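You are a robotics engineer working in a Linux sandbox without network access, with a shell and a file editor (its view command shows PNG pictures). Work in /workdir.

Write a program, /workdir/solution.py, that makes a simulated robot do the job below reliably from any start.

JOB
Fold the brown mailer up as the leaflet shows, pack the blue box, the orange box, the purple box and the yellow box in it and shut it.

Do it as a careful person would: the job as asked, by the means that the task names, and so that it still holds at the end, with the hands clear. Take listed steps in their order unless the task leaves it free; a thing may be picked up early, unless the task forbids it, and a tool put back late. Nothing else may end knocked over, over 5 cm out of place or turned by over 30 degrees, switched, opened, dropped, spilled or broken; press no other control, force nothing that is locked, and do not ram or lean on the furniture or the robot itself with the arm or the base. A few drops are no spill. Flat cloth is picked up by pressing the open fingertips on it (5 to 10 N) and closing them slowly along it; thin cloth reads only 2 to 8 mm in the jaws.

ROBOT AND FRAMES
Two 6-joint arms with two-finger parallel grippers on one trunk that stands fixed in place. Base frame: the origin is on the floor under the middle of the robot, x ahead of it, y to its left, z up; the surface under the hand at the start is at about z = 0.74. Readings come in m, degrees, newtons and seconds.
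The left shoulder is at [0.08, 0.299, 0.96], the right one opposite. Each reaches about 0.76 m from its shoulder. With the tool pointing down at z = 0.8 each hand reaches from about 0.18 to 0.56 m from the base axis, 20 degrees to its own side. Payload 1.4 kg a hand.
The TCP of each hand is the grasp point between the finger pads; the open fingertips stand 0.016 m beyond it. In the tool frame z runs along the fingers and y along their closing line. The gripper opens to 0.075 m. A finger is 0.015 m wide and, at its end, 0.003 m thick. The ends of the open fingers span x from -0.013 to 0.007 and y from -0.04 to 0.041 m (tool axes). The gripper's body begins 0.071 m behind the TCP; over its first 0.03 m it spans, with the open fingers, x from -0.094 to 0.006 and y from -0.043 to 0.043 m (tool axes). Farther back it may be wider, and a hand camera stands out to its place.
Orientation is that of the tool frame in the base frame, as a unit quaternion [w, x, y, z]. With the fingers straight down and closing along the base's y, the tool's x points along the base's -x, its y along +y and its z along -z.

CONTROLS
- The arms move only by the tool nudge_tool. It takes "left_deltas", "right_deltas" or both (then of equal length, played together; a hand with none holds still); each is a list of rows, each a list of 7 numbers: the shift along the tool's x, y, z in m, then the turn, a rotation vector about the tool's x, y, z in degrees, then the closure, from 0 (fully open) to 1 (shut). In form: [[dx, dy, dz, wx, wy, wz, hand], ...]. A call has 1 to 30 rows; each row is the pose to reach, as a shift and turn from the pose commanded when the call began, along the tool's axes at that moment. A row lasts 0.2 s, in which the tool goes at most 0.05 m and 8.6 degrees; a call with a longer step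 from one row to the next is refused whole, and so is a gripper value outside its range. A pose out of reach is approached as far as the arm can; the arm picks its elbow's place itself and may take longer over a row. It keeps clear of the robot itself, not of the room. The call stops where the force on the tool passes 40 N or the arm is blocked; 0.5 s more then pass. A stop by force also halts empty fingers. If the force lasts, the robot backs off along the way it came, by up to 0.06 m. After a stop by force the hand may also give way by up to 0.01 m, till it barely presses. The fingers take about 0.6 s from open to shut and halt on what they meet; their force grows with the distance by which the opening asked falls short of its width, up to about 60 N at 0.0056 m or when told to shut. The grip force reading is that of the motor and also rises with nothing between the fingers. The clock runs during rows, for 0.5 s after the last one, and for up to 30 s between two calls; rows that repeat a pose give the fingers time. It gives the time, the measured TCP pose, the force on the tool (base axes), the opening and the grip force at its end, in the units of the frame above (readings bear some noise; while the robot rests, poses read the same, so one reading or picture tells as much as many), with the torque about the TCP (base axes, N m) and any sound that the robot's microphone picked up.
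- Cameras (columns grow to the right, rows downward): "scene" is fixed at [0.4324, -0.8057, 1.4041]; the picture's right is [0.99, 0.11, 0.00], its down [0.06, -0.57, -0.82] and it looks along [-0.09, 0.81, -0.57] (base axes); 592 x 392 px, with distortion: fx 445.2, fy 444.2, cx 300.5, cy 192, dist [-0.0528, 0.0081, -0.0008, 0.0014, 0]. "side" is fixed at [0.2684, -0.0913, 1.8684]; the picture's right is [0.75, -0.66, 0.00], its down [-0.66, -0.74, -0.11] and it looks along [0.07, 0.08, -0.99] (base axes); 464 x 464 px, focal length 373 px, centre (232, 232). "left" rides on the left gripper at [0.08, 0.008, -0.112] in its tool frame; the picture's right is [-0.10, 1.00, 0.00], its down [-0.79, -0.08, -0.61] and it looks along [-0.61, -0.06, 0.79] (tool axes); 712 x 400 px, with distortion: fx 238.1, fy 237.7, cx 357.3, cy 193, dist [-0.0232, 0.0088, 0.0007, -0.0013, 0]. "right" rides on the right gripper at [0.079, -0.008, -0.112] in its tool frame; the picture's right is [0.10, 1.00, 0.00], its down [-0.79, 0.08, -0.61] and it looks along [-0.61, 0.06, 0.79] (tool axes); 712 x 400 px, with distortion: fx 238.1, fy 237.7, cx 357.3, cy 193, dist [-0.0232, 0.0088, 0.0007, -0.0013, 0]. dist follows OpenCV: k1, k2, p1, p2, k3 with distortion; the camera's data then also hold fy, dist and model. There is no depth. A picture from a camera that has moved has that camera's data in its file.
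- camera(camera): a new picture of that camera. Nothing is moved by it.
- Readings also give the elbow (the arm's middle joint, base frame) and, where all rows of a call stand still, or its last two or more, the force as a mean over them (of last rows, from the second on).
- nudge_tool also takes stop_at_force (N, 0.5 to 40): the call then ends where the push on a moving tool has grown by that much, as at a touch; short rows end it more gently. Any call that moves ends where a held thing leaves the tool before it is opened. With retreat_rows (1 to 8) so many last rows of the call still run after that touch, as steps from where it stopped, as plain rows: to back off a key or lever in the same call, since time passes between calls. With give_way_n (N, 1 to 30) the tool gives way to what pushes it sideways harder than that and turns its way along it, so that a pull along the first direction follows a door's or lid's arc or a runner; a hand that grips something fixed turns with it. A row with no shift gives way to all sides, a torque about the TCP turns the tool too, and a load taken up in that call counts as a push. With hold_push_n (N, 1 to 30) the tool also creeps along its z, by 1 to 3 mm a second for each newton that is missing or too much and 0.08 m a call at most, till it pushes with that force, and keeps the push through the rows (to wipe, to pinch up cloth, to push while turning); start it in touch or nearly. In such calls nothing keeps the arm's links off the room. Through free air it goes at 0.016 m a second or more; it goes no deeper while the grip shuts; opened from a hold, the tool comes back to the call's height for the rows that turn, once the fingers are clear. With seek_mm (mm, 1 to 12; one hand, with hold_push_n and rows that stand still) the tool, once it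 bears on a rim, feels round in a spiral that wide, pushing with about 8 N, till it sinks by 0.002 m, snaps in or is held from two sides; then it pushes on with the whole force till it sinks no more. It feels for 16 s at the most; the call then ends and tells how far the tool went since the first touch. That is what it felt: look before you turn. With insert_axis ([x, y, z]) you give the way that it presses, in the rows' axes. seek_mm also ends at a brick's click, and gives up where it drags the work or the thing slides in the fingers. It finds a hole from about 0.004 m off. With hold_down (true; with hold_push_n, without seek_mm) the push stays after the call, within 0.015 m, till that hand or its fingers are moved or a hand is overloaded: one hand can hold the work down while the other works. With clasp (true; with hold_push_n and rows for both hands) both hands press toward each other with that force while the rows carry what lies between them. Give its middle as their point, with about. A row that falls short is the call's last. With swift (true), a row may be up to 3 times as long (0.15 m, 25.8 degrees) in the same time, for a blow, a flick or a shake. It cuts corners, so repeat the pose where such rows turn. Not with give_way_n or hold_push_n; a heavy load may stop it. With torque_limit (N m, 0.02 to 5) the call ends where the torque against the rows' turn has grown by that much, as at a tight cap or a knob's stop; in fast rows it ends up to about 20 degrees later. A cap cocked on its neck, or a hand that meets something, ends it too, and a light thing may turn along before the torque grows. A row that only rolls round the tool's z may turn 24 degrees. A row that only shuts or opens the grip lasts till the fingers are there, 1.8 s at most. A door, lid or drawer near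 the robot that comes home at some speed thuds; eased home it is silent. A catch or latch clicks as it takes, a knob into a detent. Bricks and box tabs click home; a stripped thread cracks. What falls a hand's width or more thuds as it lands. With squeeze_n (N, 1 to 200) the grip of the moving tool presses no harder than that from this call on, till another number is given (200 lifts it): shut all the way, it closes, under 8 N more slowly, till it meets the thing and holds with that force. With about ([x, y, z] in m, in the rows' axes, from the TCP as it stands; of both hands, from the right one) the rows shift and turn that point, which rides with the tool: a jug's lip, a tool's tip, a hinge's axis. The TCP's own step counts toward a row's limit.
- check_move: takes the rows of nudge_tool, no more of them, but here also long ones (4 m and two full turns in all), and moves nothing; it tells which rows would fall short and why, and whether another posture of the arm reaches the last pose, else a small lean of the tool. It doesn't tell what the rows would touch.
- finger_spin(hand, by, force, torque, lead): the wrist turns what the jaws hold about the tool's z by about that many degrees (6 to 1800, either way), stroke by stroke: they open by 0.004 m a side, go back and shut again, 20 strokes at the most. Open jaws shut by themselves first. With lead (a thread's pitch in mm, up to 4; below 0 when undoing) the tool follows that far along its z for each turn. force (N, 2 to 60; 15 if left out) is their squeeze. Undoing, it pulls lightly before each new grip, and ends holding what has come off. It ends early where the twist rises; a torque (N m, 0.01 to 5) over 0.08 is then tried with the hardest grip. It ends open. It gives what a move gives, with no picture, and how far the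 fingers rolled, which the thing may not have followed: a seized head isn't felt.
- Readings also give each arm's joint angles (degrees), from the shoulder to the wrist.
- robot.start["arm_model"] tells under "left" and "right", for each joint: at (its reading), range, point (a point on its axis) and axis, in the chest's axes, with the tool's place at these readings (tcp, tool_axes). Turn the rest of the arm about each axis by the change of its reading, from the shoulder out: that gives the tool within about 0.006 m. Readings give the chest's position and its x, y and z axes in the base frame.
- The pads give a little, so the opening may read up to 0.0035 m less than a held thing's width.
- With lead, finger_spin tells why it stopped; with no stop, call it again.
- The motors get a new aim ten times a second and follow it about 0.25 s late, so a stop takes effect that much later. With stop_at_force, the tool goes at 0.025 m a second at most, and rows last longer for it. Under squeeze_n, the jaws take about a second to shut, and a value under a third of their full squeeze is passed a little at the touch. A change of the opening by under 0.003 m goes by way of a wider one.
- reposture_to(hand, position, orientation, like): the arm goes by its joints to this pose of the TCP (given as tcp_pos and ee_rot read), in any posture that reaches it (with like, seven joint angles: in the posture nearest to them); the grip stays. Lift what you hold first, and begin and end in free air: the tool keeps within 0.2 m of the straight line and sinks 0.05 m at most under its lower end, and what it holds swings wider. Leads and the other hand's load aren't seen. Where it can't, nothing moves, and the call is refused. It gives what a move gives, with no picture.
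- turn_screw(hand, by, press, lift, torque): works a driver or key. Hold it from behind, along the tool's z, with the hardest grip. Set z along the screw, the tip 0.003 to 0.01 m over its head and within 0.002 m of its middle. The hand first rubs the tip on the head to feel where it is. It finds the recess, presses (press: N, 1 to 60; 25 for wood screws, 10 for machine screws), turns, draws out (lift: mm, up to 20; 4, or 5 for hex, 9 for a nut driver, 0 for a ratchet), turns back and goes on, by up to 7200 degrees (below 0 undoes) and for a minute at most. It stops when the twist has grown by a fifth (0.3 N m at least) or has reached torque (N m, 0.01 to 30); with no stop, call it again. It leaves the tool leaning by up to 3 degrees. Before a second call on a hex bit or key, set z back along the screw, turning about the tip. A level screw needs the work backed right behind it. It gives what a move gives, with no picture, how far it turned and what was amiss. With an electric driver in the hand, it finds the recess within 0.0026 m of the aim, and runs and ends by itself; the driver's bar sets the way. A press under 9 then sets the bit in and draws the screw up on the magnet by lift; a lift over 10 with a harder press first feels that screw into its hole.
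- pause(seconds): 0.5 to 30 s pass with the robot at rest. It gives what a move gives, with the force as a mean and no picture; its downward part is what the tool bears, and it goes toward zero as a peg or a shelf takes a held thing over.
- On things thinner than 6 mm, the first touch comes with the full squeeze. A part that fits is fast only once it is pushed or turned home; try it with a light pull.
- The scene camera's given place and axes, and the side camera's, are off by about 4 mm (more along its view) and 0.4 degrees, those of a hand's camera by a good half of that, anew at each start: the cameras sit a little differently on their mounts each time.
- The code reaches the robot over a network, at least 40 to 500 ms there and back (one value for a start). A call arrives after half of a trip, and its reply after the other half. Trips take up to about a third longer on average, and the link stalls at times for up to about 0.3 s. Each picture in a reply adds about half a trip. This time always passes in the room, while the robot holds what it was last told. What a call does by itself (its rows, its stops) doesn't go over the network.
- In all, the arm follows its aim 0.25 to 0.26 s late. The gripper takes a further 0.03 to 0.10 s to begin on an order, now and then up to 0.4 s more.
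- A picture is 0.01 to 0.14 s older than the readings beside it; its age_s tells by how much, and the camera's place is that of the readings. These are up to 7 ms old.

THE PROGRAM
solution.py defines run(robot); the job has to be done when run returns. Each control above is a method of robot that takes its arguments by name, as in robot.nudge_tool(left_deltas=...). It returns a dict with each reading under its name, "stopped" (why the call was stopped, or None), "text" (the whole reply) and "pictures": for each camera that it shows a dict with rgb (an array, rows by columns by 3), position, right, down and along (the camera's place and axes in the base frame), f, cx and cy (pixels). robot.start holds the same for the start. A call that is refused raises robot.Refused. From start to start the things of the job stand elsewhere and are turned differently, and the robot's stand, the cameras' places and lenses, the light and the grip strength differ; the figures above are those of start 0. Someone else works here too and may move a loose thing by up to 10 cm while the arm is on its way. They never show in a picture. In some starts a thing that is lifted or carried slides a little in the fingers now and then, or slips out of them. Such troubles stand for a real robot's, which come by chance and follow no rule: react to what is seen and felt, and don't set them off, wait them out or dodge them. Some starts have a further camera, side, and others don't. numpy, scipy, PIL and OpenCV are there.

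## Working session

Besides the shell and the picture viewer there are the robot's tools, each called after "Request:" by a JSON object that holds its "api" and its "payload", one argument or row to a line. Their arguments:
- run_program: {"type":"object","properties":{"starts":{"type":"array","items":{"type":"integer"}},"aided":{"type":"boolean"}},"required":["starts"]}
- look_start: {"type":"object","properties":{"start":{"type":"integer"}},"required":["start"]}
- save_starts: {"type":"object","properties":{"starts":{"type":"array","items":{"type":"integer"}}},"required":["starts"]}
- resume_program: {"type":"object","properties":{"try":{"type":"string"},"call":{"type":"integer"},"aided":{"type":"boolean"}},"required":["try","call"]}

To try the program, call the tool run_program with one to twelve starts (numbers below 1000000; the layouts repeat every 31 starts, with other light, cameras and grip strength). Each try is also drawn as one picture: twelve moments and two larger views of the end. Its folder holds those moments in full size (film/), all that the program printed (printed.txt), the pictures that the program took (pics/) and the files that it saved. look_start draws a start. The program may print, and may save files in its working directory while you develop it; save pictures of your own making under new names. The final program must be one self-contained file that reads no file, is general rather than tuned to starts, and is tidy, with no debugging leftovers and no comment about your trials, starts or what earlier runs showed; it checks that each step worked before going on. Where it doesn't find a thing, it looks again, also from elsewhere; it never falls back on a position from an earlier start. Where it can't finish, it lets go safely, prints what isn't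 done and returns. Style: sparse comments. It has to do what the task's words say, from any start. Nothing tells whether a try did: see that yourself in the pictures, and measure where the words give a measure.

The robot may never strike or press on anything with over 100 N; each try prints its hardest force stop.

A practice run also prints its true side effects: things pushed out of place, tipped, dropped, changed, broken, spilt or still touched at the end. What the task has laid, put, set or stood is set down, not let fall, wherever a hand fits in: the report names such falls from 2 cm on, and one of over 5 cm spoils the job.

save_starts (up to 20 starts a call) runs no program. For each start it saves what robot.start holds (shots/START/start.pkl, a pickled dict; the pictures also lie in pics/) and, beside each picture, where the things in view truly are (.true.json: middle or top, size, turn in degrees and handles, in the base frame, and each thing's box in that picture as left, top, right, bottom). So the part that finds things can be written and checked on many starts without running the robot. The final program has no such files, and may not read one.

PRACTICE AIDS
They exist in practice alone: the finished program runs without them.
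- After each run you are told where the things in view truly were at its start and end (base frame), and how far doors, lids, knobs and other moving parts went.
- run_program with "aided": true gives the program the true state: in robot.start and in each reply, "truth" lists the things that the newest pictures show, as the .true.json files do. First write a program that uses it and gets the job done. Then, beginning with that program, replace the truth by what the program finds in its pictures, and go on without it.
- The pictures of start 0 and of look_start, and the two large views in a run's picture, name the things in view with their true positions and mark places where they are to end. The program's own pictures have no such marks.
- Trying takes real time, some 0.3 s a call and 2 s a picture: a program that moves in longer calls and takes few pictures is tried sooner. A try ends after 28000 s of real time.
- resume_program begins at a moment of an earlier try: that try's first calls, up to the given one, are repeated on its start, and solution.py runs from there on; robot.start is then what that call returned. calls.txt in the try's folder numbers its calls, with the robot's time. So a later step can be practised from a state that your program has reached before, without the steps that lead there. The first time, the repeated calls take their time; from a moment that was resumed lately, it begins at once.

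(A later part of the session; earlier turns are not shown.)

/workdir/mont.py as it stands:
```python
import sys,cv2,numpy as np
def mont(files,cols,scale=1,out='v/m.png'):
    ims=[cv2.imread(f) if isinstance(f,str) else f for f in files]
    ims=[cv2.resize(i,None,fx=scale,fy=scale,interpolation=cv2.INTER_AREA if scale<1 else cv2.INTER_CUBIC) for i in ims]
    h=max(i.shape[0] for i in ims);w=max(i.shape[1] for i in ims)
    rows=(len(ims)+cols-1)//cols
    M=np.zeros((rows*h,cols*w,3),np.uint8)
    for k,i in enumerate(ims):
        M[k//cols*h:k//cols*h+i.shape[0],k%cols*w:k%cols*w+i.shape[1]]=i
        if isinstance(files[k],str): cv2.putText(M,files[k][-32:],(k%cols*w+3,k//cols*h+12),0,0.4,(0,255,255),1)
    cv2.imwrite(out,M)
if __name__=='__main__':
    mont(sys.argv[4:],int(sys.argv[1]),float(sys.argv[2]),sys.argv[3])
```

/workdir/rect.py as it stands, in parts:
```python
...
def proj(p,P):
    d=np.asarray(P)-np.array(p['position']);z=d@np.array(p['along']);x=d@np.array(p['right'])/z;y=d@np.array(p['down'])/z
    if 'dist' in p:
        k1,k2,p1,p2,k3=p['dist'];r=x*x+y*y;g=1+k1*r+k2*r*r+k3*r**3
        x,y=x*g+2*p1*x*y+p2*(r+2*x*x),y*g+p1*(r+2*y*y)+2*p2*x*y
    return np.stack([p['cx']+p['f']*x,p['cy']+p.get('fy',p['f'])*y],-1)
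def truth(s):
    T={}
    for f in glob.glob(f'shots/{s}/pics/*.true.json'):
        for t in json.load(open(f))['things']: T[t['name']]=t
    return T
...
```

Request:
{"api": "run_program", "payload": {
  "starts": [0],
  "aided": true
}}

```text
start 0: the program ran to its end; ended at 56 s after 43 calls; force stops 0; side effects: none; picture: runs/003_start0/film.png
truly, at the start (base frame, m): brown mailer middle [0.367, 0.074, 0.741], turned -57.0 degrees; blue box middle [0.437, 0.413, 0.757], turned -144.0 degrees; brown mailer inside top [0.37, 0.076, 0.743], turned -57.0 degrees; orange box middle [0.533, 0.366, 0.754], turned -100.0 degrees; purple box middle [0.547, -0.188, 0.754], turned 52.0 degrees; yellow box middle [0.363, -0.308, 0.751], turned 104.0 degrees; brown mailer left back ear middle [0.369, 0.224, 0.741], turned to 0.0 degrees (shut 90.0, open 0.0); brown mailer front wall middle [0.296, 0.029, 0.741], turned to 0.0 degrees (shut 90.0, open 0.0); brown mailer left lid wing middle [0.447, 0.259, 0.741], turned to 0.0 degrees (shut 90.0, open 0.0); brown mailer right front ear middle [0.365, -0.076, 0.741], turned to -0.0 degrees (shut 90.0, open 0.0); brown mailer left wall top middle [0.279, 0.21, 0.741], turned to 0.0 degrees (shut 90.0, open 0.0); brown mailer left inner wall middle [0.263, 0.235, 0.741], turned to 0.0 degrees (shut 90.0, open 0.0); brown mailer left outer wall middle [0.296, 0.184, 0.741], turned to -0.0 degrees (shut 90.0, open 0.0); brown mailer right outer wall middle [0.438, -0.036, 0.741], turned to -0.0 degrees (shut 90.0, open 0.0); brown mailer back wall middle [0.438, 0.12, 0.741], turned to -0.0 degrees (shut 90.0, open 0.0); brown mailer lid middle [0.507, 0.164, 0.741], turned to -0.0 degrees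 (shut 90.0, open 0.0)
truly, at the end (base frame, m): brown mailer middle [0.367, 0.074, 0.741], turned -57.0 degrees; blue box middle [0.437, 0.413, 0.757], turned -144.0 degrees; brown mailer inside top [0.37, 0.076, 0.743], turned -57.0 degrees; orange box middle [0.533, 0.366, 0.754], turned -100.0 degrees; purple box middle [0.547, -0.188, 0.754], turned 52.0 degrees; yellow box middle [0.363, -0.308, 0.751], turned 104.0 degrees; brown mailer left back ear middle [0.369, 0.224, 0.741], turned to 0.0 degrees (shut 90.0, open 0.0); brown mailer left inner wall middle [0.263, 0.235, 0.741], turned to 0.0 degrees (shut 90.0, open 0.0); brown mailer left wall top middle [0.279, 0.21, 0.741], turned to 0.0 degrees (shut 90.0, open 0.0); brown mailer left lid wing middle [0.447, 0.259, 0.741], turned to 0.0 degrees (shut 90.0, open 0.0); brown mailer left outer wall middle [0.296, 0.184, 0.741], turned to -0.0 degrees (shut 90.0, open 0.0); brown mailer right wall top middle [0.455, -0.062, 0.741], turned to 0.0 degrees (shut 90.0, open 0.0); brown mailer right inner wall middle [0.471, -0.087, 0.741], turned to 0.0 degrees (shut 90.0, open 0.0); brown mailer right outer wall middle [0.438, -0.036, 0.741], turned to -0.0 degrees (shut 90.0, open 0.0); brown mailer right back ear middle [0.504, 0.014, 0.741], turned to 0.0 degrees (shut 90.0, open 0.0); brown mailer right front ear middle [0.365, -0.076, 0.741], turned to -0.0 degrees (shut 90.0, open 0.0)
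truly, parts that move: brown mailer left back ear turns from 90 (shut) to 0 (open) degrees: 0 at the start, 0 to 0 on the way, 0 at the end; brown mailer front wall turns from 90 (shut) to 0 (open) degrees: 0 at the start, 0 to 0 on the way, 0 at the end; brown mailer left lid wing turns from 90 (shut) to 0 (open) degrees: 0 at the start, 0 to 0 on the way, 0 at the end; brown mailer right front ear turns from 90 (shut) to 0 (open) degrees: -0 at the start, -0 to -0 on the way, -0 at the end; brown mailer left wall top turns from 90 (shut) to 0 (open) degrees: 0 at the start, 0 to 0 on the way, 0 at the end; brown mailer left inner wall turns from 90 (shut) to 0 (open) degrees: 0 at the start, 0 to 0 on the way, 0 at the end; brown mailer left outer wall turns from 90 (shut) to 0 (open) degrees: -0 at the start, -0 to -0 on the way, -0 at the end; brown mailer right outer wall turns from 90 (shut) to 0 (open) degrees: -0 at the start, -0 to -0 on the way, -0 at the end
-100.0, 'tilt': 0, 'foot_top_z': [0.74, 0.768]}, {'name': 'purple box', 'centre': [0.547, -0.188, 0.754], 'size': [0.062, 0.028, 0.028], 'yaw': 52.0, 'tilt': 0, 'foot_top_z': [0.74, 0.768]}, {'name': 'yellow box', 'centre': [0.363, -0.308, 0.751], 'size': [0.058, 0.022, 0.022], 'yaw': 104.0, 'tilt': 0, 'foot_top_z': [0.74, 0.762]}, {'name': 'brown mailer left back ear', 'centre': [0.369, 0.224, 0.741], 'handles': [[0.355, 0.238, 0.741]], 'moves': 'turns', 'axis': [0.84, 0.54, 0.0], 'pivot': [0.384, 0.204, 0.741], 'now': 0.0, 'shut_open': [90.0, 0.0]}, {'name': 'brown mailer left inner wall', 'centre': [0.263, 0.235, 0.741], 'handles': [[0.252, 0.252, 0.741]], 'moves': 'turns', 'axis': [0.84, 0.54, 0.0], 'pivot': [0.277, 0.213, 0.741], 'now': 0.0, 'shut_open': [90.0, 0.0]}, {'name': 'brown mailer left wall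 top', 'centre': [0.279, 0.21, 0.741], 'moves': 'turns', 'axis': [0.84, 0.54, 0.0], 'pivot': [0.281, 0.207, 0.741], 'now': 0.0, 'shut_open': [90.0, 0.0]}, {'name': 'brown mailer left lid wing', 'centre': [0.447, 0.259, 0.741], 'handles': [[0.447, 0.281, 0.741]], 'moves': 'turns', 'axis': [0.84, 0.54, 0.0], 'pivot': [0.455, 0.241, 0.741], 'now': 0.0, 'shut_open': [90.0, 0.0]}, {'name': 'brown mailer left outer wall', 'centre': [0.296, 0.184, 0.741], 'moves': 'turns', 'axis': [0.84, 0.54, 0.0], 'pivot': [0.311, 0.161, 0.741], 'now': -0.0, 'shut_open': [90.0, 0.0]}, {'name': 'brown mailer right wall top', 'centre': [0.455, -0.062, 0.741], 'moves': 'turns', 'axis': [-0.84, -0.54, 0.0], 'pivot': [0.453, -0.059, 0.741], 'now': 0.0, 'shut_open': [90.0, 0.0]}, {'name': 'brown mailer right inner wall', 'centre': [0.471, -0.087, 0.741], 'handles': [[0.481, -0.104, 0.741]], 'moves': 'turns', 'axis': [-0.84, -0.54, 0.0], 'pivot': [0.456, -0.065, 0.741], 'now': 0.0, 'shut_open': [90.0, 0.0]}, {'name': 'brown mailer right outer wall', 'centre': [0.438, -0.036, 0.741], 'moves': 'turns', 'axis': [-0.84, -0.54, 0.0], 'pivot': [0.423, -0.013, 0.741], 'now': -0.0, 'shut_open': [90.0, 0.0]}, {'name': 'brown mailer right back ear', 'centre': [0.504, 0.014, 0.741], 'handles': [[0.511, -0.005, 0.741]], 'moves': 'turns', 'axis': [-0.84, -0.54, 0.0], 'pivot': [0.492, 0.036, 0.741], 'now': 0.0, 'shut_open': [90.0, 0.0]}, {'name': 'brown mailer right front ear', 'centre': [0.365, -0.076, 0.741], 'handles': [[0.379, -0.09, 0.741]], 'moves': 'turns', 'axis': [-0.84, -0.54, 0.0], 'pivot': [0.35, -0.056, 0.741], 'now': -0.0, 'shut_open': [90.0, 0.0]}], 'pictures': {}}
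88.34734034538269
```

```bash
cd /workdir; ls runs runs/003_start0 runs/003_start0/pics | head -80; cut -c1-400 runs/003_start0/printed.txt; head -c 1500 runs/003_start0/calls.txt; df -h .
```

```text
runs:
003_start0

runs/003_start0:
calls.txt
film
film.png
log.pkl
pics
printed.txt
solution.py

runs/003_start0/pics:
000_left.json
000_left.png
000_right.json
000_right.png
000_scene.json
000_scene.png
000_side.json
000_side.png
002_side.json
002_side.png
004_left.json
004_left.png
007_left.json
007_left.png
009_left.json
009_left.png
011_left.json
011_left.png
014_left.json
014_left.png
016_left.json
016_left.png
018_left.json
018_left.png
022_right.json
022_right.png
024_right.json
024_right.png
027_right.json
027_right.png
029_right.json
029_right.png
032_right.json
032_right.png
034_right.json
034_right.png
036_right.json
036_right.png
040_right.json
040_right.png
041_scene.json
041_scene.png
043_right.json
043_right.png
046_right.json
046_right.png
050_right.json
050_right.png
go left t 1.8 cmd [0.33 0.3  0.95] err mm [ 0.6 -2.6 -1.2] deg [-0.2  0.5  0.2] F [4.4, -1.2, 0.6] gap 0.075
go right t 1.8 cmd [ 0.33 -0.2   0.95] err mm [-0.2  0.1 -0.8] deg [-0.5  0.3 -0.2] F [-1.6, -0.7, -1.3] gap 0.075
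time_s: 1.8
left_tcp_pos: [0.3306, 0.2974, 0.9488]
left_ee_rot: [-0.004, -0.002, 1.0, -0.002]
left_contact_force: [4.4, -1.2, 0.6]
left_wrist_torque: [-0.06, 0.02, 0.03]
left_finger_gap: 0.075
left_finger_force: 0.0
left_joint angles: [0.4, 10.2, 0.0, 100.7, 69.7, 89.8, 0.5]
left_elbow: [0.127, 0.2999, 1.22]
right_tcp_pos: [0.3298, -0.1999, 0.9492]
right_ee_rot: [-0.003, 0.002, 1.0, -0.004]
right_contact_force: [-1.6, -0.7, -1.3]
right_wrist_torque: [0.0, -0.03, -0.03]
right_finger_gap: 0.075
right_finger_force: 0.1
right_joint angles: [17.8, 13.3, 0.0, 96.9, 70.3, 90.3, 18.1]
right_elbow: [0.1369, -0.2748, 1.2169]
left joints allow a turn about the tool's z of: [120.0, -120.0]
right joints allow a turn about the tool's z of: [100.0, -140.0]
chest position: [-0.0001, 0.0001, 0.9599]
chest axes: [[1.0, 0.0, 0.0], [0.0, 1.0, 0.0], [0.0, 0.0, 1.0]] ['stopped', 'text', 'time_s', 'left_tcp_pos', 'left_ee_rot', 'left_contact_force', 'left_wrist_torque', 'left_finger_gap', 'left_finger_force', 'left_joint angles', 'left_elbow', 'right_tcp_pos', 'right_ee_rot', 'right_contact_force', 'right_wrist_torque', 'right_finger_gap', 'right_finger_force', 'right_joint angles', 'right_elbow', 
taken ['stopped', 'text', 'taken', 'truth', 'pictures'] 3.4556729793548584
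go left t 4.2 cmd [0.36 0.08 0.92] err mm [-0.7  1.9  1. ] deg [-0.2 -0.1 -0.1] F [-3.7, 2.8, -1.8] gap 0.0
go left t 5.8 cmd [0.42 0.1  0.82] err mm [-5.2 -0.7  2.4] deg [-0.   0.5  0.1] F [-4.6, 1.0, 0.1] gap 0.0
go left t 7.9 cmd [0.36 0.05 0.82] err mm [ 0.6  1.9 -4. ] deg [0.3 0.6 0.7] F [-0.8, 0.2, -0.7] gap 0.0
go left t 10.1 cmd [0.36 0.05 0.82] err mm [ 0.   1.8 -3.6] deg [0.6 0.9 0.8] F [1.8, -2.8, -0.9] gap 0.0
go left t 13.7 cmd [0.42 0.1  0.85] err mm [-2.2 -1.5 -3.8] deg [ 0.5  0.9 -0.9] F [1.2, -1.3, 0.0] gap 0.0
go left t 15.8 cmd [0.42 0.1  0.85] err mm [-0.5  0.2  1.6] deg [ 0.5 -0.5  0.3] F [-5.8, 1.0, -0.7] gap 0.0
go left t 17.6 cmd [0.42 0.1  0.82] err mm [0.  0.9 3.7] deg [-0.7 -0.1 -0.3] F [-4.4, 2.8, 0.8] gap 0.0
go left t 20.2 cmd [0.33 0.3  0.95] err mm [ 2.7  0.1 -2. ] deg [-0.1 -0.2  0.3] F [3.7, -1.0, 1.6] gap 0.075
go right t 22.6 cmd [0.36 0.08 0.92] err mm [ -2.8 -38.4   6.7] deg [ 0.2 -0.5  0.2] F [-6.0, -5.3, -1.6] gap 0.0082
go right t 24.0 cmd [0.42 0.1  0.82] err mm [-25.8 -42.6  40.3] deg [ 0.6 -0.8 -0.2] F [-2.4, -2.5, 0.1] gap 0.0
go right t 26.2 cmd [0.36 0.05 0.82] err mm [-25.7 -46.2  30.8] deg [-0.4  0.2 -0.5] F [3.7, 3.7, 0.0] gap 0.0
go right t 28.4 cmd [0.36 0.05 0.82] err mm [-26.4 -46.9  30.1] deg [-0.6  0.3 -1. ] F [3.1, 3.4, -1.1] gap 0.0
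go right t 32.0 cmd [0.42 0.1  0.85] err mm [-26.8 -46.2  32.9] deg [0.2 0.3 0.3] F [-2.1, -3.1, -1.3] gap 0.0
go right t 34.2 cmd [0.42 0.1  0.85] err mm [-27.2 -45.   37.8] deg [ 0.3 -1.1 -0.7] F [-4.1, -2.2, -0.7] gap 0.0
go right t 35.9 cmd [0.42 0.1  0.82] err mm [-25.7 -45.1  40.4] deg [ 1.1 -0.3  0.2] F [-3.3, -4.3, -0.1] gap 0.0
go right t 39.7 cmd [ 0.33 -0.3   0.95] err mm [-27.5 -44.8  27.5] deg [ 0.1  0.6 -0.3] F [1.6, 0.4, -0.7] gap 0.0748
64.91522789001465
go left t 43.5 cmd [0.36 0.06 0.9 ] err mm [-0.5  1.5  2. ] deg [-0.5 -0.  -0. ] F [-3.6, 2.6, -1.6] gap 0.075
go right t 43.5 cmd [ 0.36 -0.1   0.93] err mm [-26.9 -47.4  32.5] deg [-0.2 -0.5 -0.6] F [-3.1, 1.6, -0.9] gap 0.0748
go left t 47.1 cmd [0.36 0.06 0.9 ] err mm [-0.4  0.2 -3.7] deg [0.2 0.5 0.6] F [1.0, -0.6, 1.8] gap 0.075
go left t 49.2 cmd [0.36 0.06 0.9 ] err mm [-0.5  0.7 -3.6] deg [0.2 0.6 0.6] F [2.9, -1.9, 0.8] gap 0.0
go left t 52.7 cmd [0.33 0.35 0.95] err mm [-1.8 -0.4 -3.9] deg [ 0.1  0.6 -0.6] F [-1.6, -0.2, -0.7] gap 0.075
go right t 55.5 cmd [0.5 0.  1. ] err mm [-28.1 -48.1  36.6] deg [ 0.6 -0.7  0.6] F [-3.8, -2.7, -2.7] gap 0.0748
{'stopped': None, 'text': 'right hand would fall short: row 1 (row 1: the arm is stretched; short by 0.239 m and 0.0 degrees; no clear posture reaches the last pose from here)', 'right hand would fall short': 'row 1 (row 1: the arm is stretched; short by 0.239 m and 0.0 degrees; no clear posture reaches the last pose from here)', 'truth': [{'name': 'brown mailer', 'centre': [0.367, 0.074, 0.741], 
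88.34734034538269
1 1.8 s nudge_tool
2 1.9 s camera
3 4.2 s nudge_tool
4 4.3 s camera
5 5.8 s nudge_tool
6 5.9 s camera
7 7.9 s nudge_tool
8 8.1 s camera
9 10.1 s nudge_tool
10 10.2 s camera
11 13.7 s nudge_tool
12 13.8 s camera
13 15.8 s nudge_tool
14 15.9 s camera
15 17.6 s nudge_tool
16 17.7 s camera
17 20.2 s nudge_tool
18 22.6 s nudge_tool
19 22.7 s camera
20 24.0 s nudge_tool
21 24.1 s camera
22 26.2 s nudge_tool
23 26.3 s camera
24 28.4 s nudge_tool
25 28.5 s camera
26 32.0 s nudge_tool
27 32.1 s camera
28 34.2 s nudge_tool
29 34.3 s camera
30 35.9 s nudge_tool
31 36.0 s camera
32 39.7 s nudge_tool
33 43.5 s nudge_tool
34 43.6 s camera
35 43.8 s camera
36 47.1 s nudge_tool
37 47.2 s camera
38 49.2 s nudge_tool
39 49.4 s camera
40 52.7 s nudge_tool
41 55.5 s nudge_tool
42 55.6 s camera
43 55.8 s check_move
Filesystem      Size  Used Avail Use% Mounted on
/dev/vda        252G  1.6G   80G   2% /
```

View /workdir/runs/003_start0/film.png

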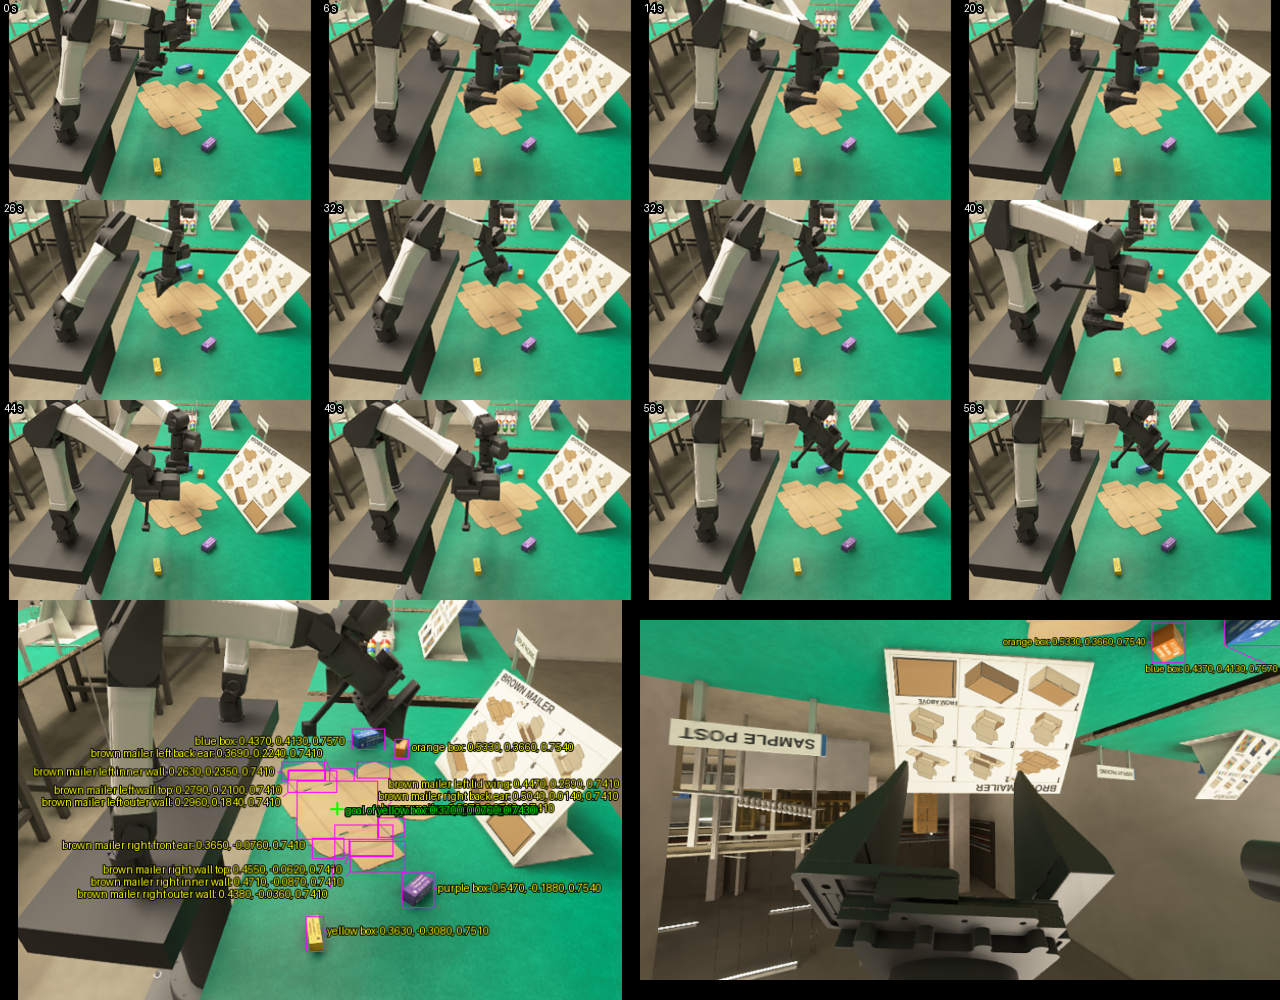

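```bash
cd /workdir; P=runs/003_start0/pics; python3 mont.py 2 1.3 v/a.png $P/040_right.png $P/043_right.png $P/046_right.png $P/007_left.png $P/009_left.png $P/022_right.png; python3 -c "
import pickle
L=pickle.load(open('runs/003_start0/log.pkl','rb'))
for i in (18,20): print(L[i][2]['text'])
"; ls runs/003_start0/film
```

```text
time_s: 22.6
left_tcp_pos: [0.3326, 0.3004, 0.9479]
left_ee_rot: [0.002, -0.003, 1.0, -0.001]
left_contact_force: [1.6, -1.5, 1.0]
left_wrist_torque: [0.02, -0.01, 0.02]
left_finger_gap: 0.075
left_finger_force: 0.1
left_joint angles: [-0.1, 9.9, 0.0, 101.1, 68.8, 89.9, 0.2]
left_elbow: [0.125, 0.3001, 1.22]
right_tcp_pos: [0.3572, 0.0416, 0.9267]
right_ee_rot: [0.004, -0.002, 1.0, 0.002]
right_contact_force: [-6.0, -5.3, -1.6]
right_wrist_torque: [0.04, -0.05, 0.03]
right_finger_gap: 0.0082
right_finger_force: 0.1
right_joint angles: [45.1, 54.2, 0.0, 37.4, 87.8, 90.2, 44.9]
right_elbow: [0.225, -0.1341, 1.1139]
right hand out of reach, approached as far as the arm can: row 9 (row 9: joint 4 at its end (1 is at the shoulder); short by 0.009 m and 0.0 degrees)
right joints allow a turn about the tool's z of: [70.0, 0.0]
chest position: [-0.0001, 0.0001, 0.9599]
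chest axes: [[1.0, 0.0, 0.0], [0.0, 1.0, 0.0], [0.0, 0.0, 1.0]]
time_s: 24.0
left_tcp_pos: [0.3325, 0.3004, 0.9479]
left_ee_rot: [0.002, -0.003, 1.0, -0.001]
left_contact_force: [1.7, -0.3, 0.9]
left_wrist_torque: [0.0, -0.04, 0.0]
left_finger_gap: 0.075
left_finger_force: 0.2
left_joint angles: [-0.1, 9.9, 0.0, 101.1, 68.8, 89.9, 0.2]
left_elbow: [0.125, 0.3001, 1.22]
right_tcp_pos: [0.3942, 0.0574, 0.8603]
right_ee_rot: [0.007, 0.002, 1.0, 0.005]
right_contact_force: [-2.4, -2.5, 0.1]
right_wrist_torque: [0.01, -0.02, -0.01]
right_finger_gap: 0.0
right_finger_force: 43.4
right_joint angles: [43.4, 71.5, 0.0, 19.1, 88.4, 90.1, 43.6]
right_elbow: [0.256, -0.1143, 1.044]
right hand out of reach, approached as far as the arm can: row 3 (row 3: joint 4 at its end (1 is at the shoulder); short by 0.01 m and 0.0 degrees)
right joints allow a turn about the tool's z of: [70.0, 0.0]
chest position: [-0.0001, 0.0001, 0.9599]
chest axes: [[1.0, 0.0, 0.0], [0.0, 1.0, 0.0], [0.0, 0.0, 1.0]]
00_0s.png
01_6s.png
02_14s.png
03_20s.png
04_26s.png
05_32s.png
06_32s.png
07_40s.png
08_44s.png
09_49s.png
10_56s.png
11_56s.png
```

View /workdir/v/a.png

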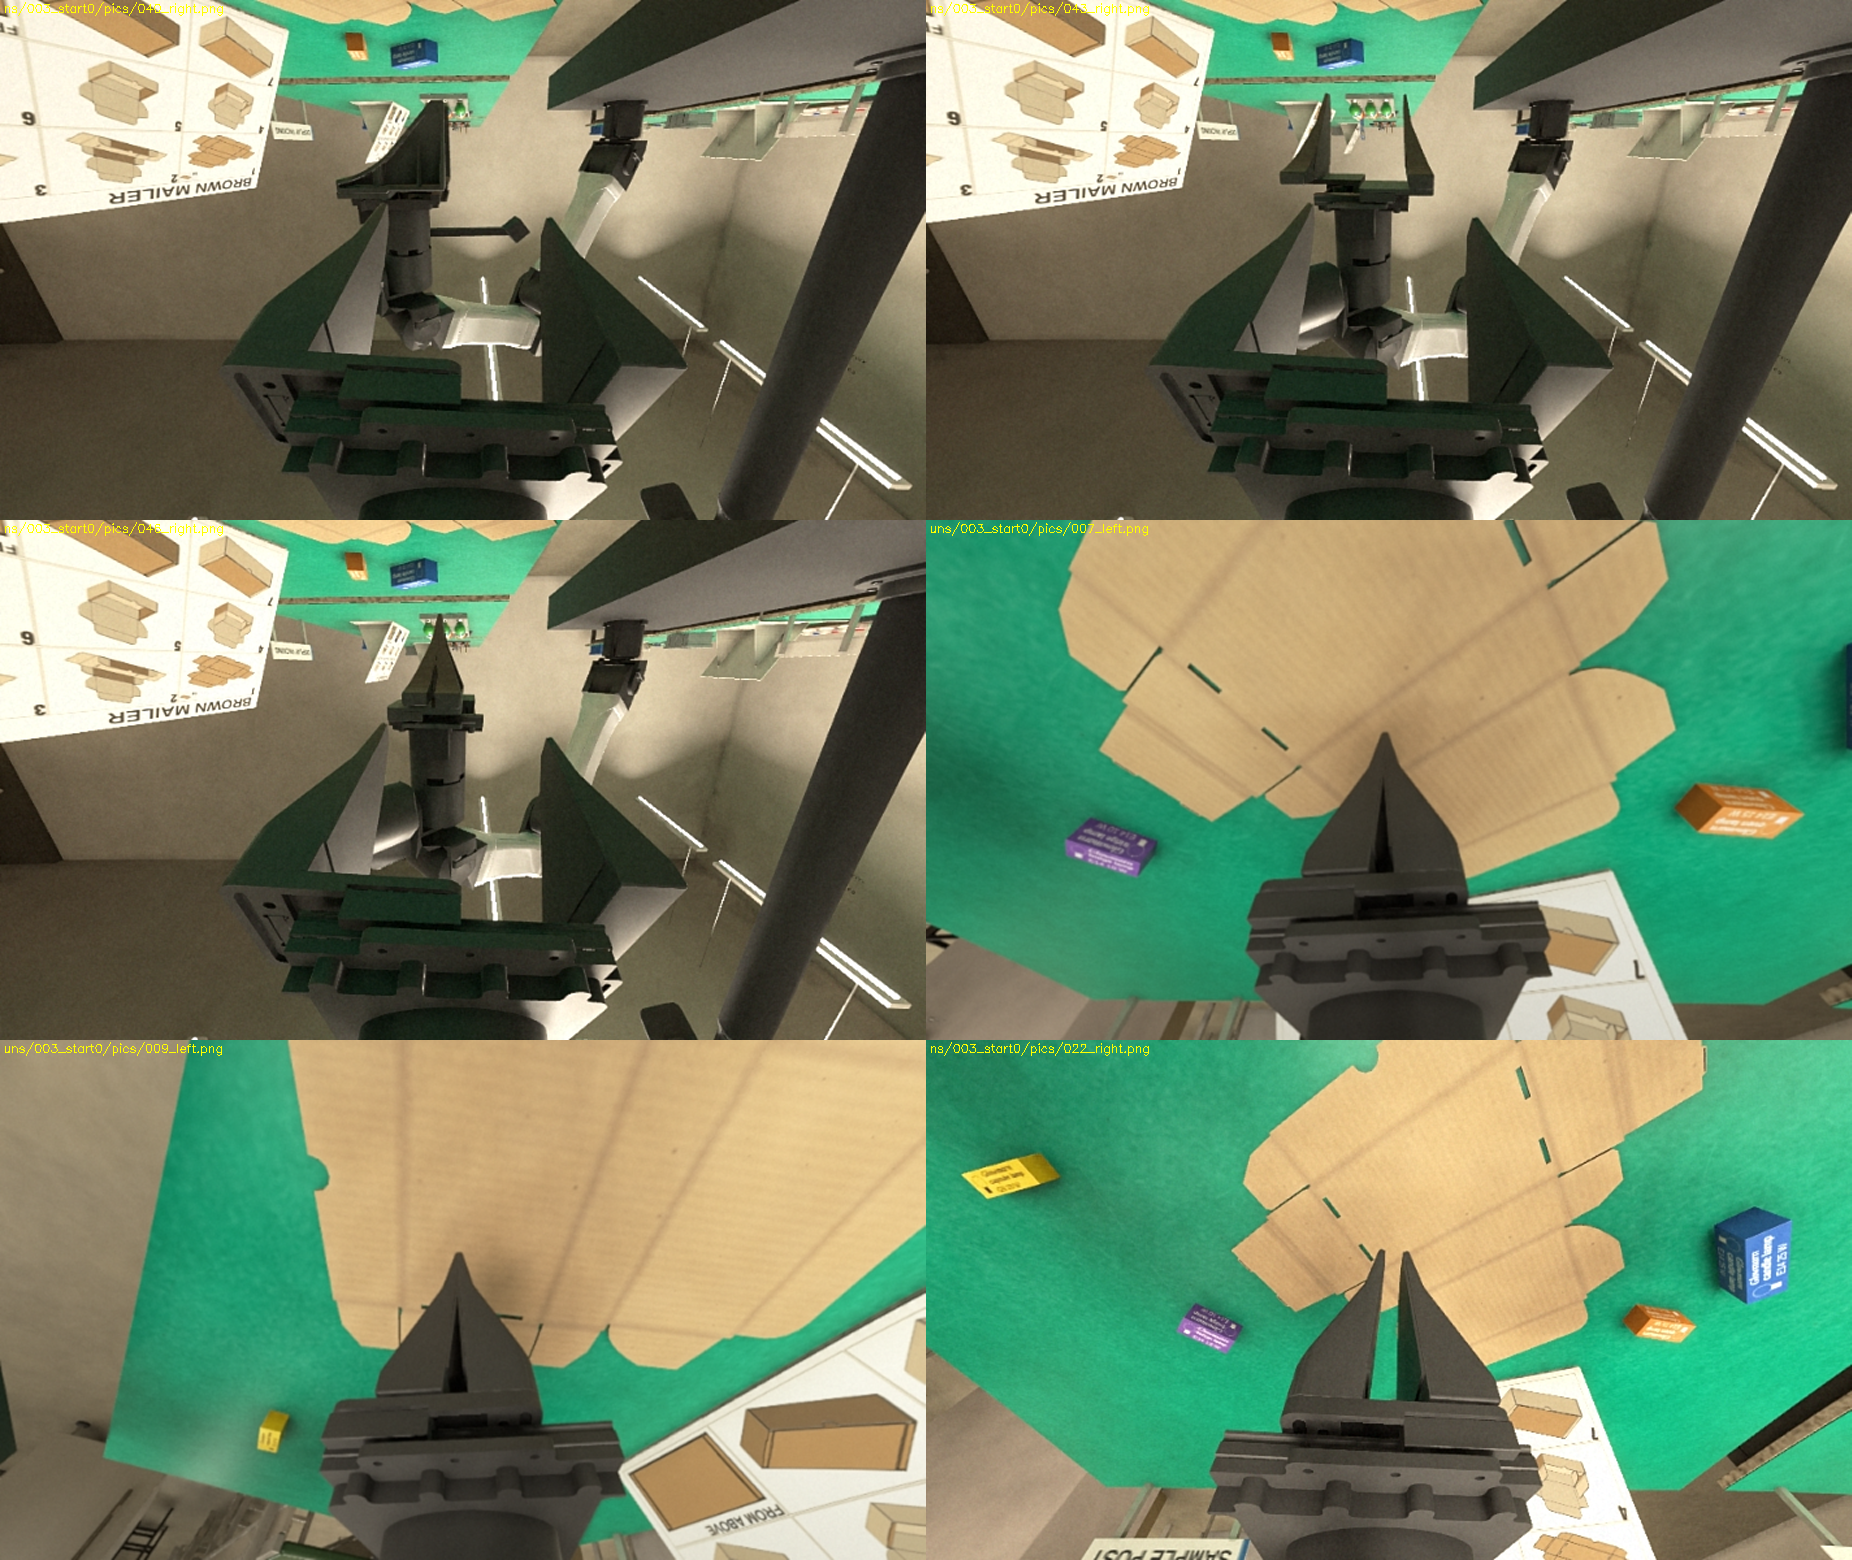

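```bash
cd /workdir; cat > fit0.py <<'E'
import pickle,numpy as np,cv2,sys
from scipy.optimize import least_squares
from scipy.spatial.transform import Rotation as Rot
from scipy.ndimage import map_coordinates
from rect import proj,truth
np.set_printoptions(precision=2,suppress=True,linewidth=200)
half=np.array([(0,-100.5),(8,-103.5),(11,-111.5),(100,-111.5),(100,-110),(128,-108),(152,-93),(152,-63),(149,-59.5),(152,-56.5),(158.3,-56.5),(158.3,-53),(165,-53),(219,-50),(219,50),(165,53),(158.3,53),(158.3,56.5),(152,56.5),(149,59.5),(152,63),(152,93),(128,108),(100,110),(94,113),(106,118),(118,127),(138,160),(138,197),(92,215),(92,221),(87.5,221),(87.5,253),(82,266),(70,271),(0,271)])
OUT=np.r_[half,(half*[-1,1])[::-1][1:-1]]/1000
def samples(O,step=.004):
    P=[];N=[]
    for a,b in zip(O,np.roll(O,-1,0)):
        L=np.linalg.norm(b-a)
        if L<.01: continue
        n=int(L/step);t=(b-a)/L
        for k in range(n): P.append(a+(b-a)*(k+.5)/n);N.append([t[1],-t[0]])
    return np.array(P),np.array(N)
def card(rgb):
    f=rgb.astype(float);return (f[...,0]-f[...,1])
def moved(p,x,c=None):
    R=Rot.from_rotvec(x[3:]).as_matrix();q=dict(p)
    c=p['position'] if c is None else c
    q['position']=c+R@(p['position']-c)+x[:3]
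    for k in('right','down','along'):q[k]=R@p[k]
    return q
def fit(p,c,a,tcp):
    P,N=samples(OUT);R=np.array([[np.cos(a),-np.sin(a)],[np.sin(a),np.cos(a)]])
    W=np.c_[P@R.T+c[:2],np.full(len(P),.743)];NW=np.c_[N@R.T,np.zeros(len(P))]
    facing=((p['position']-W)*NW).sum(1)>0
    W[facing,2]=.740
    im=card(p['rgb']);x=np.zeros(6);g=p['rgb'][...,1].astype(float)
    for rng in(25,15,8,4,3):
        q=moved(p,x,tcp);U=proj(q,W);T=proj(q,W+np.cross([0,0,1],NW)*.001)-U;T/=np.linalg.norm(T,axis=1)[:,None]
        n=np.c_[T[:,1],-T[:,0]];n*=np.sign(((proj(q,W+NW*.001)-U)*n).sum(1))[:,None]
        s=np.arange(-rng-3,rng+3.01,.25);S=U[:,None]+n[:,None]*s[None,:,None]
        v=map_coordinates(im,[S[...,1],S[...,0]],order=1,cval=np.nan)
        d=np.nan_to_num(v[:,8:-16]-v[:,16:-8]);d*=(v[:,:-24]>10)&(v[:,24:]<-25)
        k=d.argmax(1);ok=(d.max(1)>30)&((W-q['position'])@q['along']>.03)
        E=U+n*s[k+12][:,None]
        r=least_squares(lambda x:np.r_[((proj(moved(p,x,tcp),W[ok])-E[ok])*n[ok]).sum(1),x[:3]/.02,x[3:]/.1],x,loss='soft_l1',f_scale=.5);x=r.x
    return x,ok.sum(),np.median(abs(r.fun))
def rect(p,c,a,res=.0004):
    u,v=np.meshgrid(np.arange(-.24,.24,res),np.arange(.29,-.13,-res))
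    P=np.stack([c[0]+np.cos(a)*u-np.sin(a)*v,c[1]+np.sin(a)*u+np.cos(a)*v,0*u+.743],-1)
    q=proj(p,P).astype(np.float32)
    im=cv2.remap(p['rgb'][...,::-1],q[...,0],q[...,1],cv2.INTER_CUBIC)
    cv2.polylines(im,[np.round(np.c_[(OUT[:,0]+.24)/res,(.29-OUT[:,1])/res]*16).astype(np.int32)],True,(0,0,255),1,cv2.LINE_AA,4)
    return im
if __name__=='__main__':
    L=pickle.load(open('runs/003_start0/log.pkl','rb'));m=truth(0)['brown mailer'];c=np.array(m['centre']);a=np.radians(m['yaw']);ims=[]
    for tag,cmd,r,pics in L[:33]:
        if 'time_s' in r: last=r
        for cam,p in pics.items():
            tcp=np.array(last[cam+'_tcp_pos']) if cam in('left','right') else c
            x,n,e=fit(p,c,a,tcp)
            print(cam.ljust(6),x[:3]*1000,np.degrees(x[3:]),n,round(e,2),last.get(cam+'_joint angles'))
            ims.append(rect(moved(p,x,tcp),c,a))
    cv2.imwrite('v/a.png',np.hstack([ims[5],ims[6]]))
    for s in range(1,16):
        d=pickle.load(open(f'shots/{s}/start.pkl','rb'));m=truth(s)['brown mailer'];c=np.array(m['centre']);a=np.radians(m['yaw'])
        for cam,p in d['pictures'].items():
            tcp=np.array(d[cam+'_tcp_pos']) if cam in('left','right') else c
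            x,n,e=fit(p,c,a,tcp)
            if n>100:print(s,cam.ljust(6),x[:3]*1000,np.degrees(x[3:]),n,round(e,2),d.get(cam+'_joint angles'))
E
python3 fit0.py
```

```text
scene  [ 2.86 -2.68 -8.41] [-0.1  -0.07  0.11] 352 0.24 None
right  [ 0.56 -6.09 -4.67] [-0.52  2.17 -5.03] 310 0.25 [45.5, 19.6, 0.0, 87.4, 72.5, 90.3, 45.2]
left   [-4.93  0.07  5.33] [-1.78 -1.15  0.37] 265 0.25 [3.9, 17.1, 0.0, 91.0, 71.6, 89.5, 3.8]
side   [-0.98 -3.46 -6.82] [-0.16 -0.74  0.31] 315 0.25 None
side   [-0.87 -3.44 -7.27] [ 0.08 -0.67  0.34] 356 0.25 None
left   [-3.73  0.01  2.98] [-1.46 -0.14  0.38] 228 0.25 [32.3, 30.7, 0.0, 78.9, 70.1, 89.8, 32.2]
left   [-4.71  1.11  4.03] [-1.66 -0.11  0.06] 202 0.49 [26.6, 45.8, 0.0, 76.8, 57.7, 89.8, 26.7]
left   [0.3  5.21 2.23] [-1.49  0.56  0.31] 147 0.25 [39.9, 43.7, 0.0, 82.1, 54.8, 89.7, -4.4]
left   [4.04 2.97 1.04] [-1.64  1.17  0.23] 149 0.25 [44.1, 41.0, 0.0, 86.8, 53.2, 89.7, -45.1]
left   [-7.22  1.27  1.09] [-1.01  0.25 -0.85] 217 0.28 [32.6, 23.0, 0.0, 110.0, 21.9, 105.1, 28.2]
left   [-4.37  4.79  4.84] [-1.57 -0.96 -0.11] 194 0.49 [16.3, 36.2, 0.0, 91.7, 42.4, 61.8, 18.8]
left   [-3.16  3.32  4.31] [-1.73 -0.23  0.26] 200 0.48 [26.0, 45.9, 0.0, 76.3, 57.4, 89.4, 25.8]
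right  [ 1.   -7.77 -6.33] [-0.31  2.   -5.  ] 227 0.26 [45.1, 54.2, 0.0, 37.4, 87.8, 90.2, 44.9]
right  [ 0.2  -7.   -6.04] [-0.3   2.13 -4.86] 201 0.27 [43.4, 71.5, 0.0, 19.1, 88.4, 90.1, 43.6]
right  [-0.97 -8.53 -5.88] [-0.79  2.4  -5.24] 271 0.26 [47.6, 45.7, 0.0, 70.4, 64.4, 90.2, 3.2]
right  [ -2.72 -11.28  -7.4 ] [-0.62  2.4  -5.3 ] 233 0.25 [51.7, 43.3, 0.0, 74.8, 62.6, 90.1, -37.3]
right  [  1.75  -9.52 -10.96] [ 1.53  2.51 -3.56] 218 0.25 [50.7, 38.2, 0.0, 76.6, 45.1, 112.4, 46.5]
right  [-0.84 -6.43 -3.93] [-0.34  4.66 -3.65] 216 0.27 [35.9, 40.3, 0.0, 77.2, 42.5, 66.7, 40.4]
right  [ 1.42 -8.34 -5.86] [-0.28  2.22 -5.03] 202 0.26 [43.0, 69.1, 0.0, 23.9, 85.9, 89.5, 42.8]
1 scene  [  1.15  -0.13 -12.51] [-0.3  -0.1   0.13] 311 0.25 None
1 right  [1.29 0.07 1.25] [-0.67  0.21 -3.3 ] 276 0.27 [20.5, 19.6, 0.0, 87.9, 72.4, 89.4, 20.4]
1 left   [-3.21 -6.26  1.63] [ 0.26 -3.22  2.68] 286 0.26 [31.1, 15.7, 0.0, 83.9, 80.3, 89.5, 30.8]
1 side   [  3.19   1.59 -11.3 ] [-0.05 -0.05 -0.24] 283 0.25 None
2 scene  [  3.78  -4.97 -12.45] [-0.73 -0.17 -0.67] 358 0.25 None
2 right  [-3.98  2.88 -4.35] [-0.88 -1.25  3.41] 291 0.25 [42.9, 14.8, 0.0, 80.4, 84.5, 89.6, 42.7]
2 left   [-1.53 -1.9  -1.1 ] [-1.24 -1.47  0.96] 294 0.25 [26.9, 9.3, 0.0, 84.0, 86.5, 89.6, 26.7]
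2 side   [-6.82  0.49 -4.9 ] [-0.07 -0.42 -0.31] 360 0.26 None
3 scene  [-1.57  0.33  1.2 ] [-0.11  0.23  0.23] 307 0.25 None
3 right  [ 3.6   2.28 -2.84] [-0.05 -2.25  1.22] 280 0.26 [5.1, 6.9, 0.0, 93.2, 79.8, 89.6, 5.0]
3 left   [-8.45 -9.83 -0.37] [-1.06 -3.12  2.05] 284 0.26 [34.6, 22.1, 0.0, 84.3, 73.5, 90.4, 34.6]
3 side   [  7.3    3.74 -10.3 ] [ 0.74 -0.48  0.35] 259 0.25 None
4 scene  [-0.57 -4.52 -2.16] [-0.11  0.25 -0.27] 357 0.25 None
4 right  [-0.77 -7.12  0.79] [-1.8   2.35  0.7 ] 319 0.27 [41.3, 11.3, 0.0, 86.3, 82.0, 90.3, 41.1]
4 left   [ 5.65 -1.59 -4.65] [-0.56  0.49  1.05] 268 0.26 [-35.7, 5.1, 0.0, 93.8, 80.6, 90.6, -35.5]
4 side   [ 0.71  0.06 -7.18] [ 0.22 -0.31 -0.13] 320 0.25 None
5 scene  [ 0.99 -0.36 -0.82] [-0.14  0.23  0.83] 201 0.25 None
5 right  [-0.12  1.41 -4.12] [ 0.42 -0.31 -2.04] 290 0.28 [33.1, 18.9, 0.0, 83.3, 77.6, 89.5, 32.7]
5 left   [ 1.07 -0.81 -2.67] [0.4  1.28 2.77] 288 0.26 [31.0, 15.4, 0.0, 93.4, 71.0, 89.6, 30.8]
5 side   [-2.35 -3.56 -3.73] [-1.02  0.14  0.42] 187 0.2 None
6 scene  [-3.4  -2.27  8.2 ] [-0.33 -0.03  0.24] 361 0.25 None
6 right  [ 2.09 -3.24 -2.72] [-0.99  1.37 -1.69] 300 0.25 [31.6, 16.3, 0.0, 91.8, 71.4, 90.3, 31.4]
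6 left   [-3.43  0.06  2.45] [-0.73 -0.17 -2.82] 254 0.25 [-37.9, 24.5, 0.0, 80.5, 74.5, 90.7, -37.8]
6 side   [  7.92  -0.73 -12.88] [-0.03 -1.09  0.11] 307 0.25 None
7 scene  [  2.64  -1.08 -12.51] [-0.27 -0.39 -0.39] 312 0.25 None
7 right  [ 1.28 -0.01 -6.26] [-0.88 -3.44 -1.39] 279 0.25 [24.7, 4.8, 0.0, 95.5, 79.4, 89.6, 24.7]
7 left   [5.71 6.55 0.1 ] [2.26 2.22 0.81] 243 0.25 [44.2, 17.1, 0.0, 90.9, 71.6, 90.3, 43.9]
7 side   [ 1.16 -0.81 -1.12] [ 0.02  0.02 -0.21] 315 0.25 None
8 scene  [-6.29  9.91  0.02] [0.55 0.29 0.01] 343 0.25 None
8 right  [ 4.95 -8.01 -5.59] [-3.62  0.51  0.27] 284 0.25 [41.3, 11.4, 0.0, 83.8, 84.2, 89.4, 41.1]
8 left   [ 0.01 -0.05 -0.81] [0.11 1.3  4.87] 292 0.25 [31.2, 15.7, 0.0, 92.8, 71.3, 89.4, 30.8]
8 side   [ 0.81  2.7  -4.93] [ 0.19 -0.4  -0.22] 260 0.25 None
9 scene  [-8.12  7.77 -0.26] [ 0.29 -0.15  0.43] 357 0.25 None
9 right  [ 0.03  4.16 -7.05] [ 0.95  0.19 -0.46] 306 0.25 [43.0, 14.8, 0.0, 85.9, 78.6, 90.3, 42.8]
9 left   [-0.99  3.87  1.1 ] [ 2.11 -0.88 -5.23] 298 0.25 [22.0, 21.7, 0.0, 84.8, 73.1, 90.5, 21.8]
9 side   [-1.44 -1.99 -2.99] [ 0.36 -0.24 -0.02] 245 0.25 None
10 scene  [ -2.04 -10.37  -5.57] [-0.3  -0.14 -0.22] 300 0.24 None
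10 right  [ 3.08  4.03 -5.36] [-0.56 -2.66 -2.53] 286 0.25 [43.8, 16.4, 0.0, 82.5, 80.9, 90.3, 43.6]
10 left   [ 7.4  -1.51 -4.4 ] [ 1.28  1.02 -0.2 ] 245 0.26 [13.5, 21.9, 0.0, 84.5, 73.3, 89.9, 13.4]
10 side   [-2.25  2.85 -8.89] [ 0.43 -1.13 -0.28] 190 0.24 None
11 scene  [1.16 2.85 0.43] [ 0.03  0.05 -0.4 ] 360 0.25 None
11 right  [ 2.2  -2.22 -4.21] [-0.44 -0.15  1.75] 281 0.26 [45.5, 19.6, 0.0, 87.8, 72.3, 89.6, 45.2]
11 left   [-0.95 -1.65 -0.16] [-3.69  0.75 -1.39] 295 0.49 [4.1, 12.4, 0.0, 97.3, 70.0, 89.6, 4.0]
11 side   [ 2.12 -0.77 -6.99] [-0.75 -0.25 -0.43] 257 0.25 None
12 scene  [-3.22  1.84 -3.08] [-0.35  0.39 -0.56] 291 0.25 None
12 right  [-6.86  6.56 -0.17] [ 2.98 -0.1  -3.43] 287 0.26 [23.4, 3.0, 0.0, 92.6, 84.2, 89.6, 23.3]
12 left   [-3.46 -2.13  3.89] [-0.78  0.91 -0.87] 264 0.26 [31.8, 16.8, 0.0, 91.6, 71.4, 89.5, 31.4]
12 side   [ 3.28 -2.7  -4.63] [ 0.73 -0.38  0.08] 221 0.26 None
13 scene  [-1.35  0.97 -6.64] [ 0.36  0.15 -0.23] 297 0.25 None
13 right  [-0.77  1.78 -0.82] [-0.05 -0.97 -0.85] 261 0.25 [35.4, 23.1, 0.0, 82.9, 73.7, 90.3, 35.1]
13 left   [ 5.9  -3.04  2.07] [-0.99  0.64 -3.37] 193 0.25 [-43.2, 4.4, 0.0, 101.9, 73.2, 90.6, -43.0]
13 side   [ 1.64  3.59 -4.28] [-1.55 -0.22 -0.92] 254 0.24 None
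14 scene  [  2.34  -3.48 -10.25] [-0.56 -0.24  0.45] 353 0.24 None
14 right  [ 8.06  4.   -4.38] [-0.27 -0.32 -0.34] 267 0.25 [-18.0, 6.4, 0.0, 97.8, 76.0, 90.6, -17.9]
14 left   [-7.03  1.47  4.12] [ 0.34 -0.74 -2.43] 265 0.25 [3.8, -2.5, 0.0, 113.7, 68.6, 90.0, 3.7]
14 side   [ 6.07  3.96 -2.52] [-0.09 -0.47  0.11] 350 0.25 None
15 scene  [-3.85 -2.22 -3.15] [-0.03  0.01  0.03] 288 0.25 None
15 right  [ 2.21 -0.16 -8.47] [0.09 0.58 2.35] 304 0.25 [49.6, 27.9, 0.0, 75.9, 75.8, 89.5, 49.4]
15 left   [-0.56 -1.84  0.09] [-0.44 -0.53 -0.17] 297 0.27 [-4.0, 9.6, 0.0, 100.7, 69.5, 90.5, -4.6]
15 side   [-4.5  -5.3  -1.72] [-1.13  0.21 -0.15] 256 0.25 None
```

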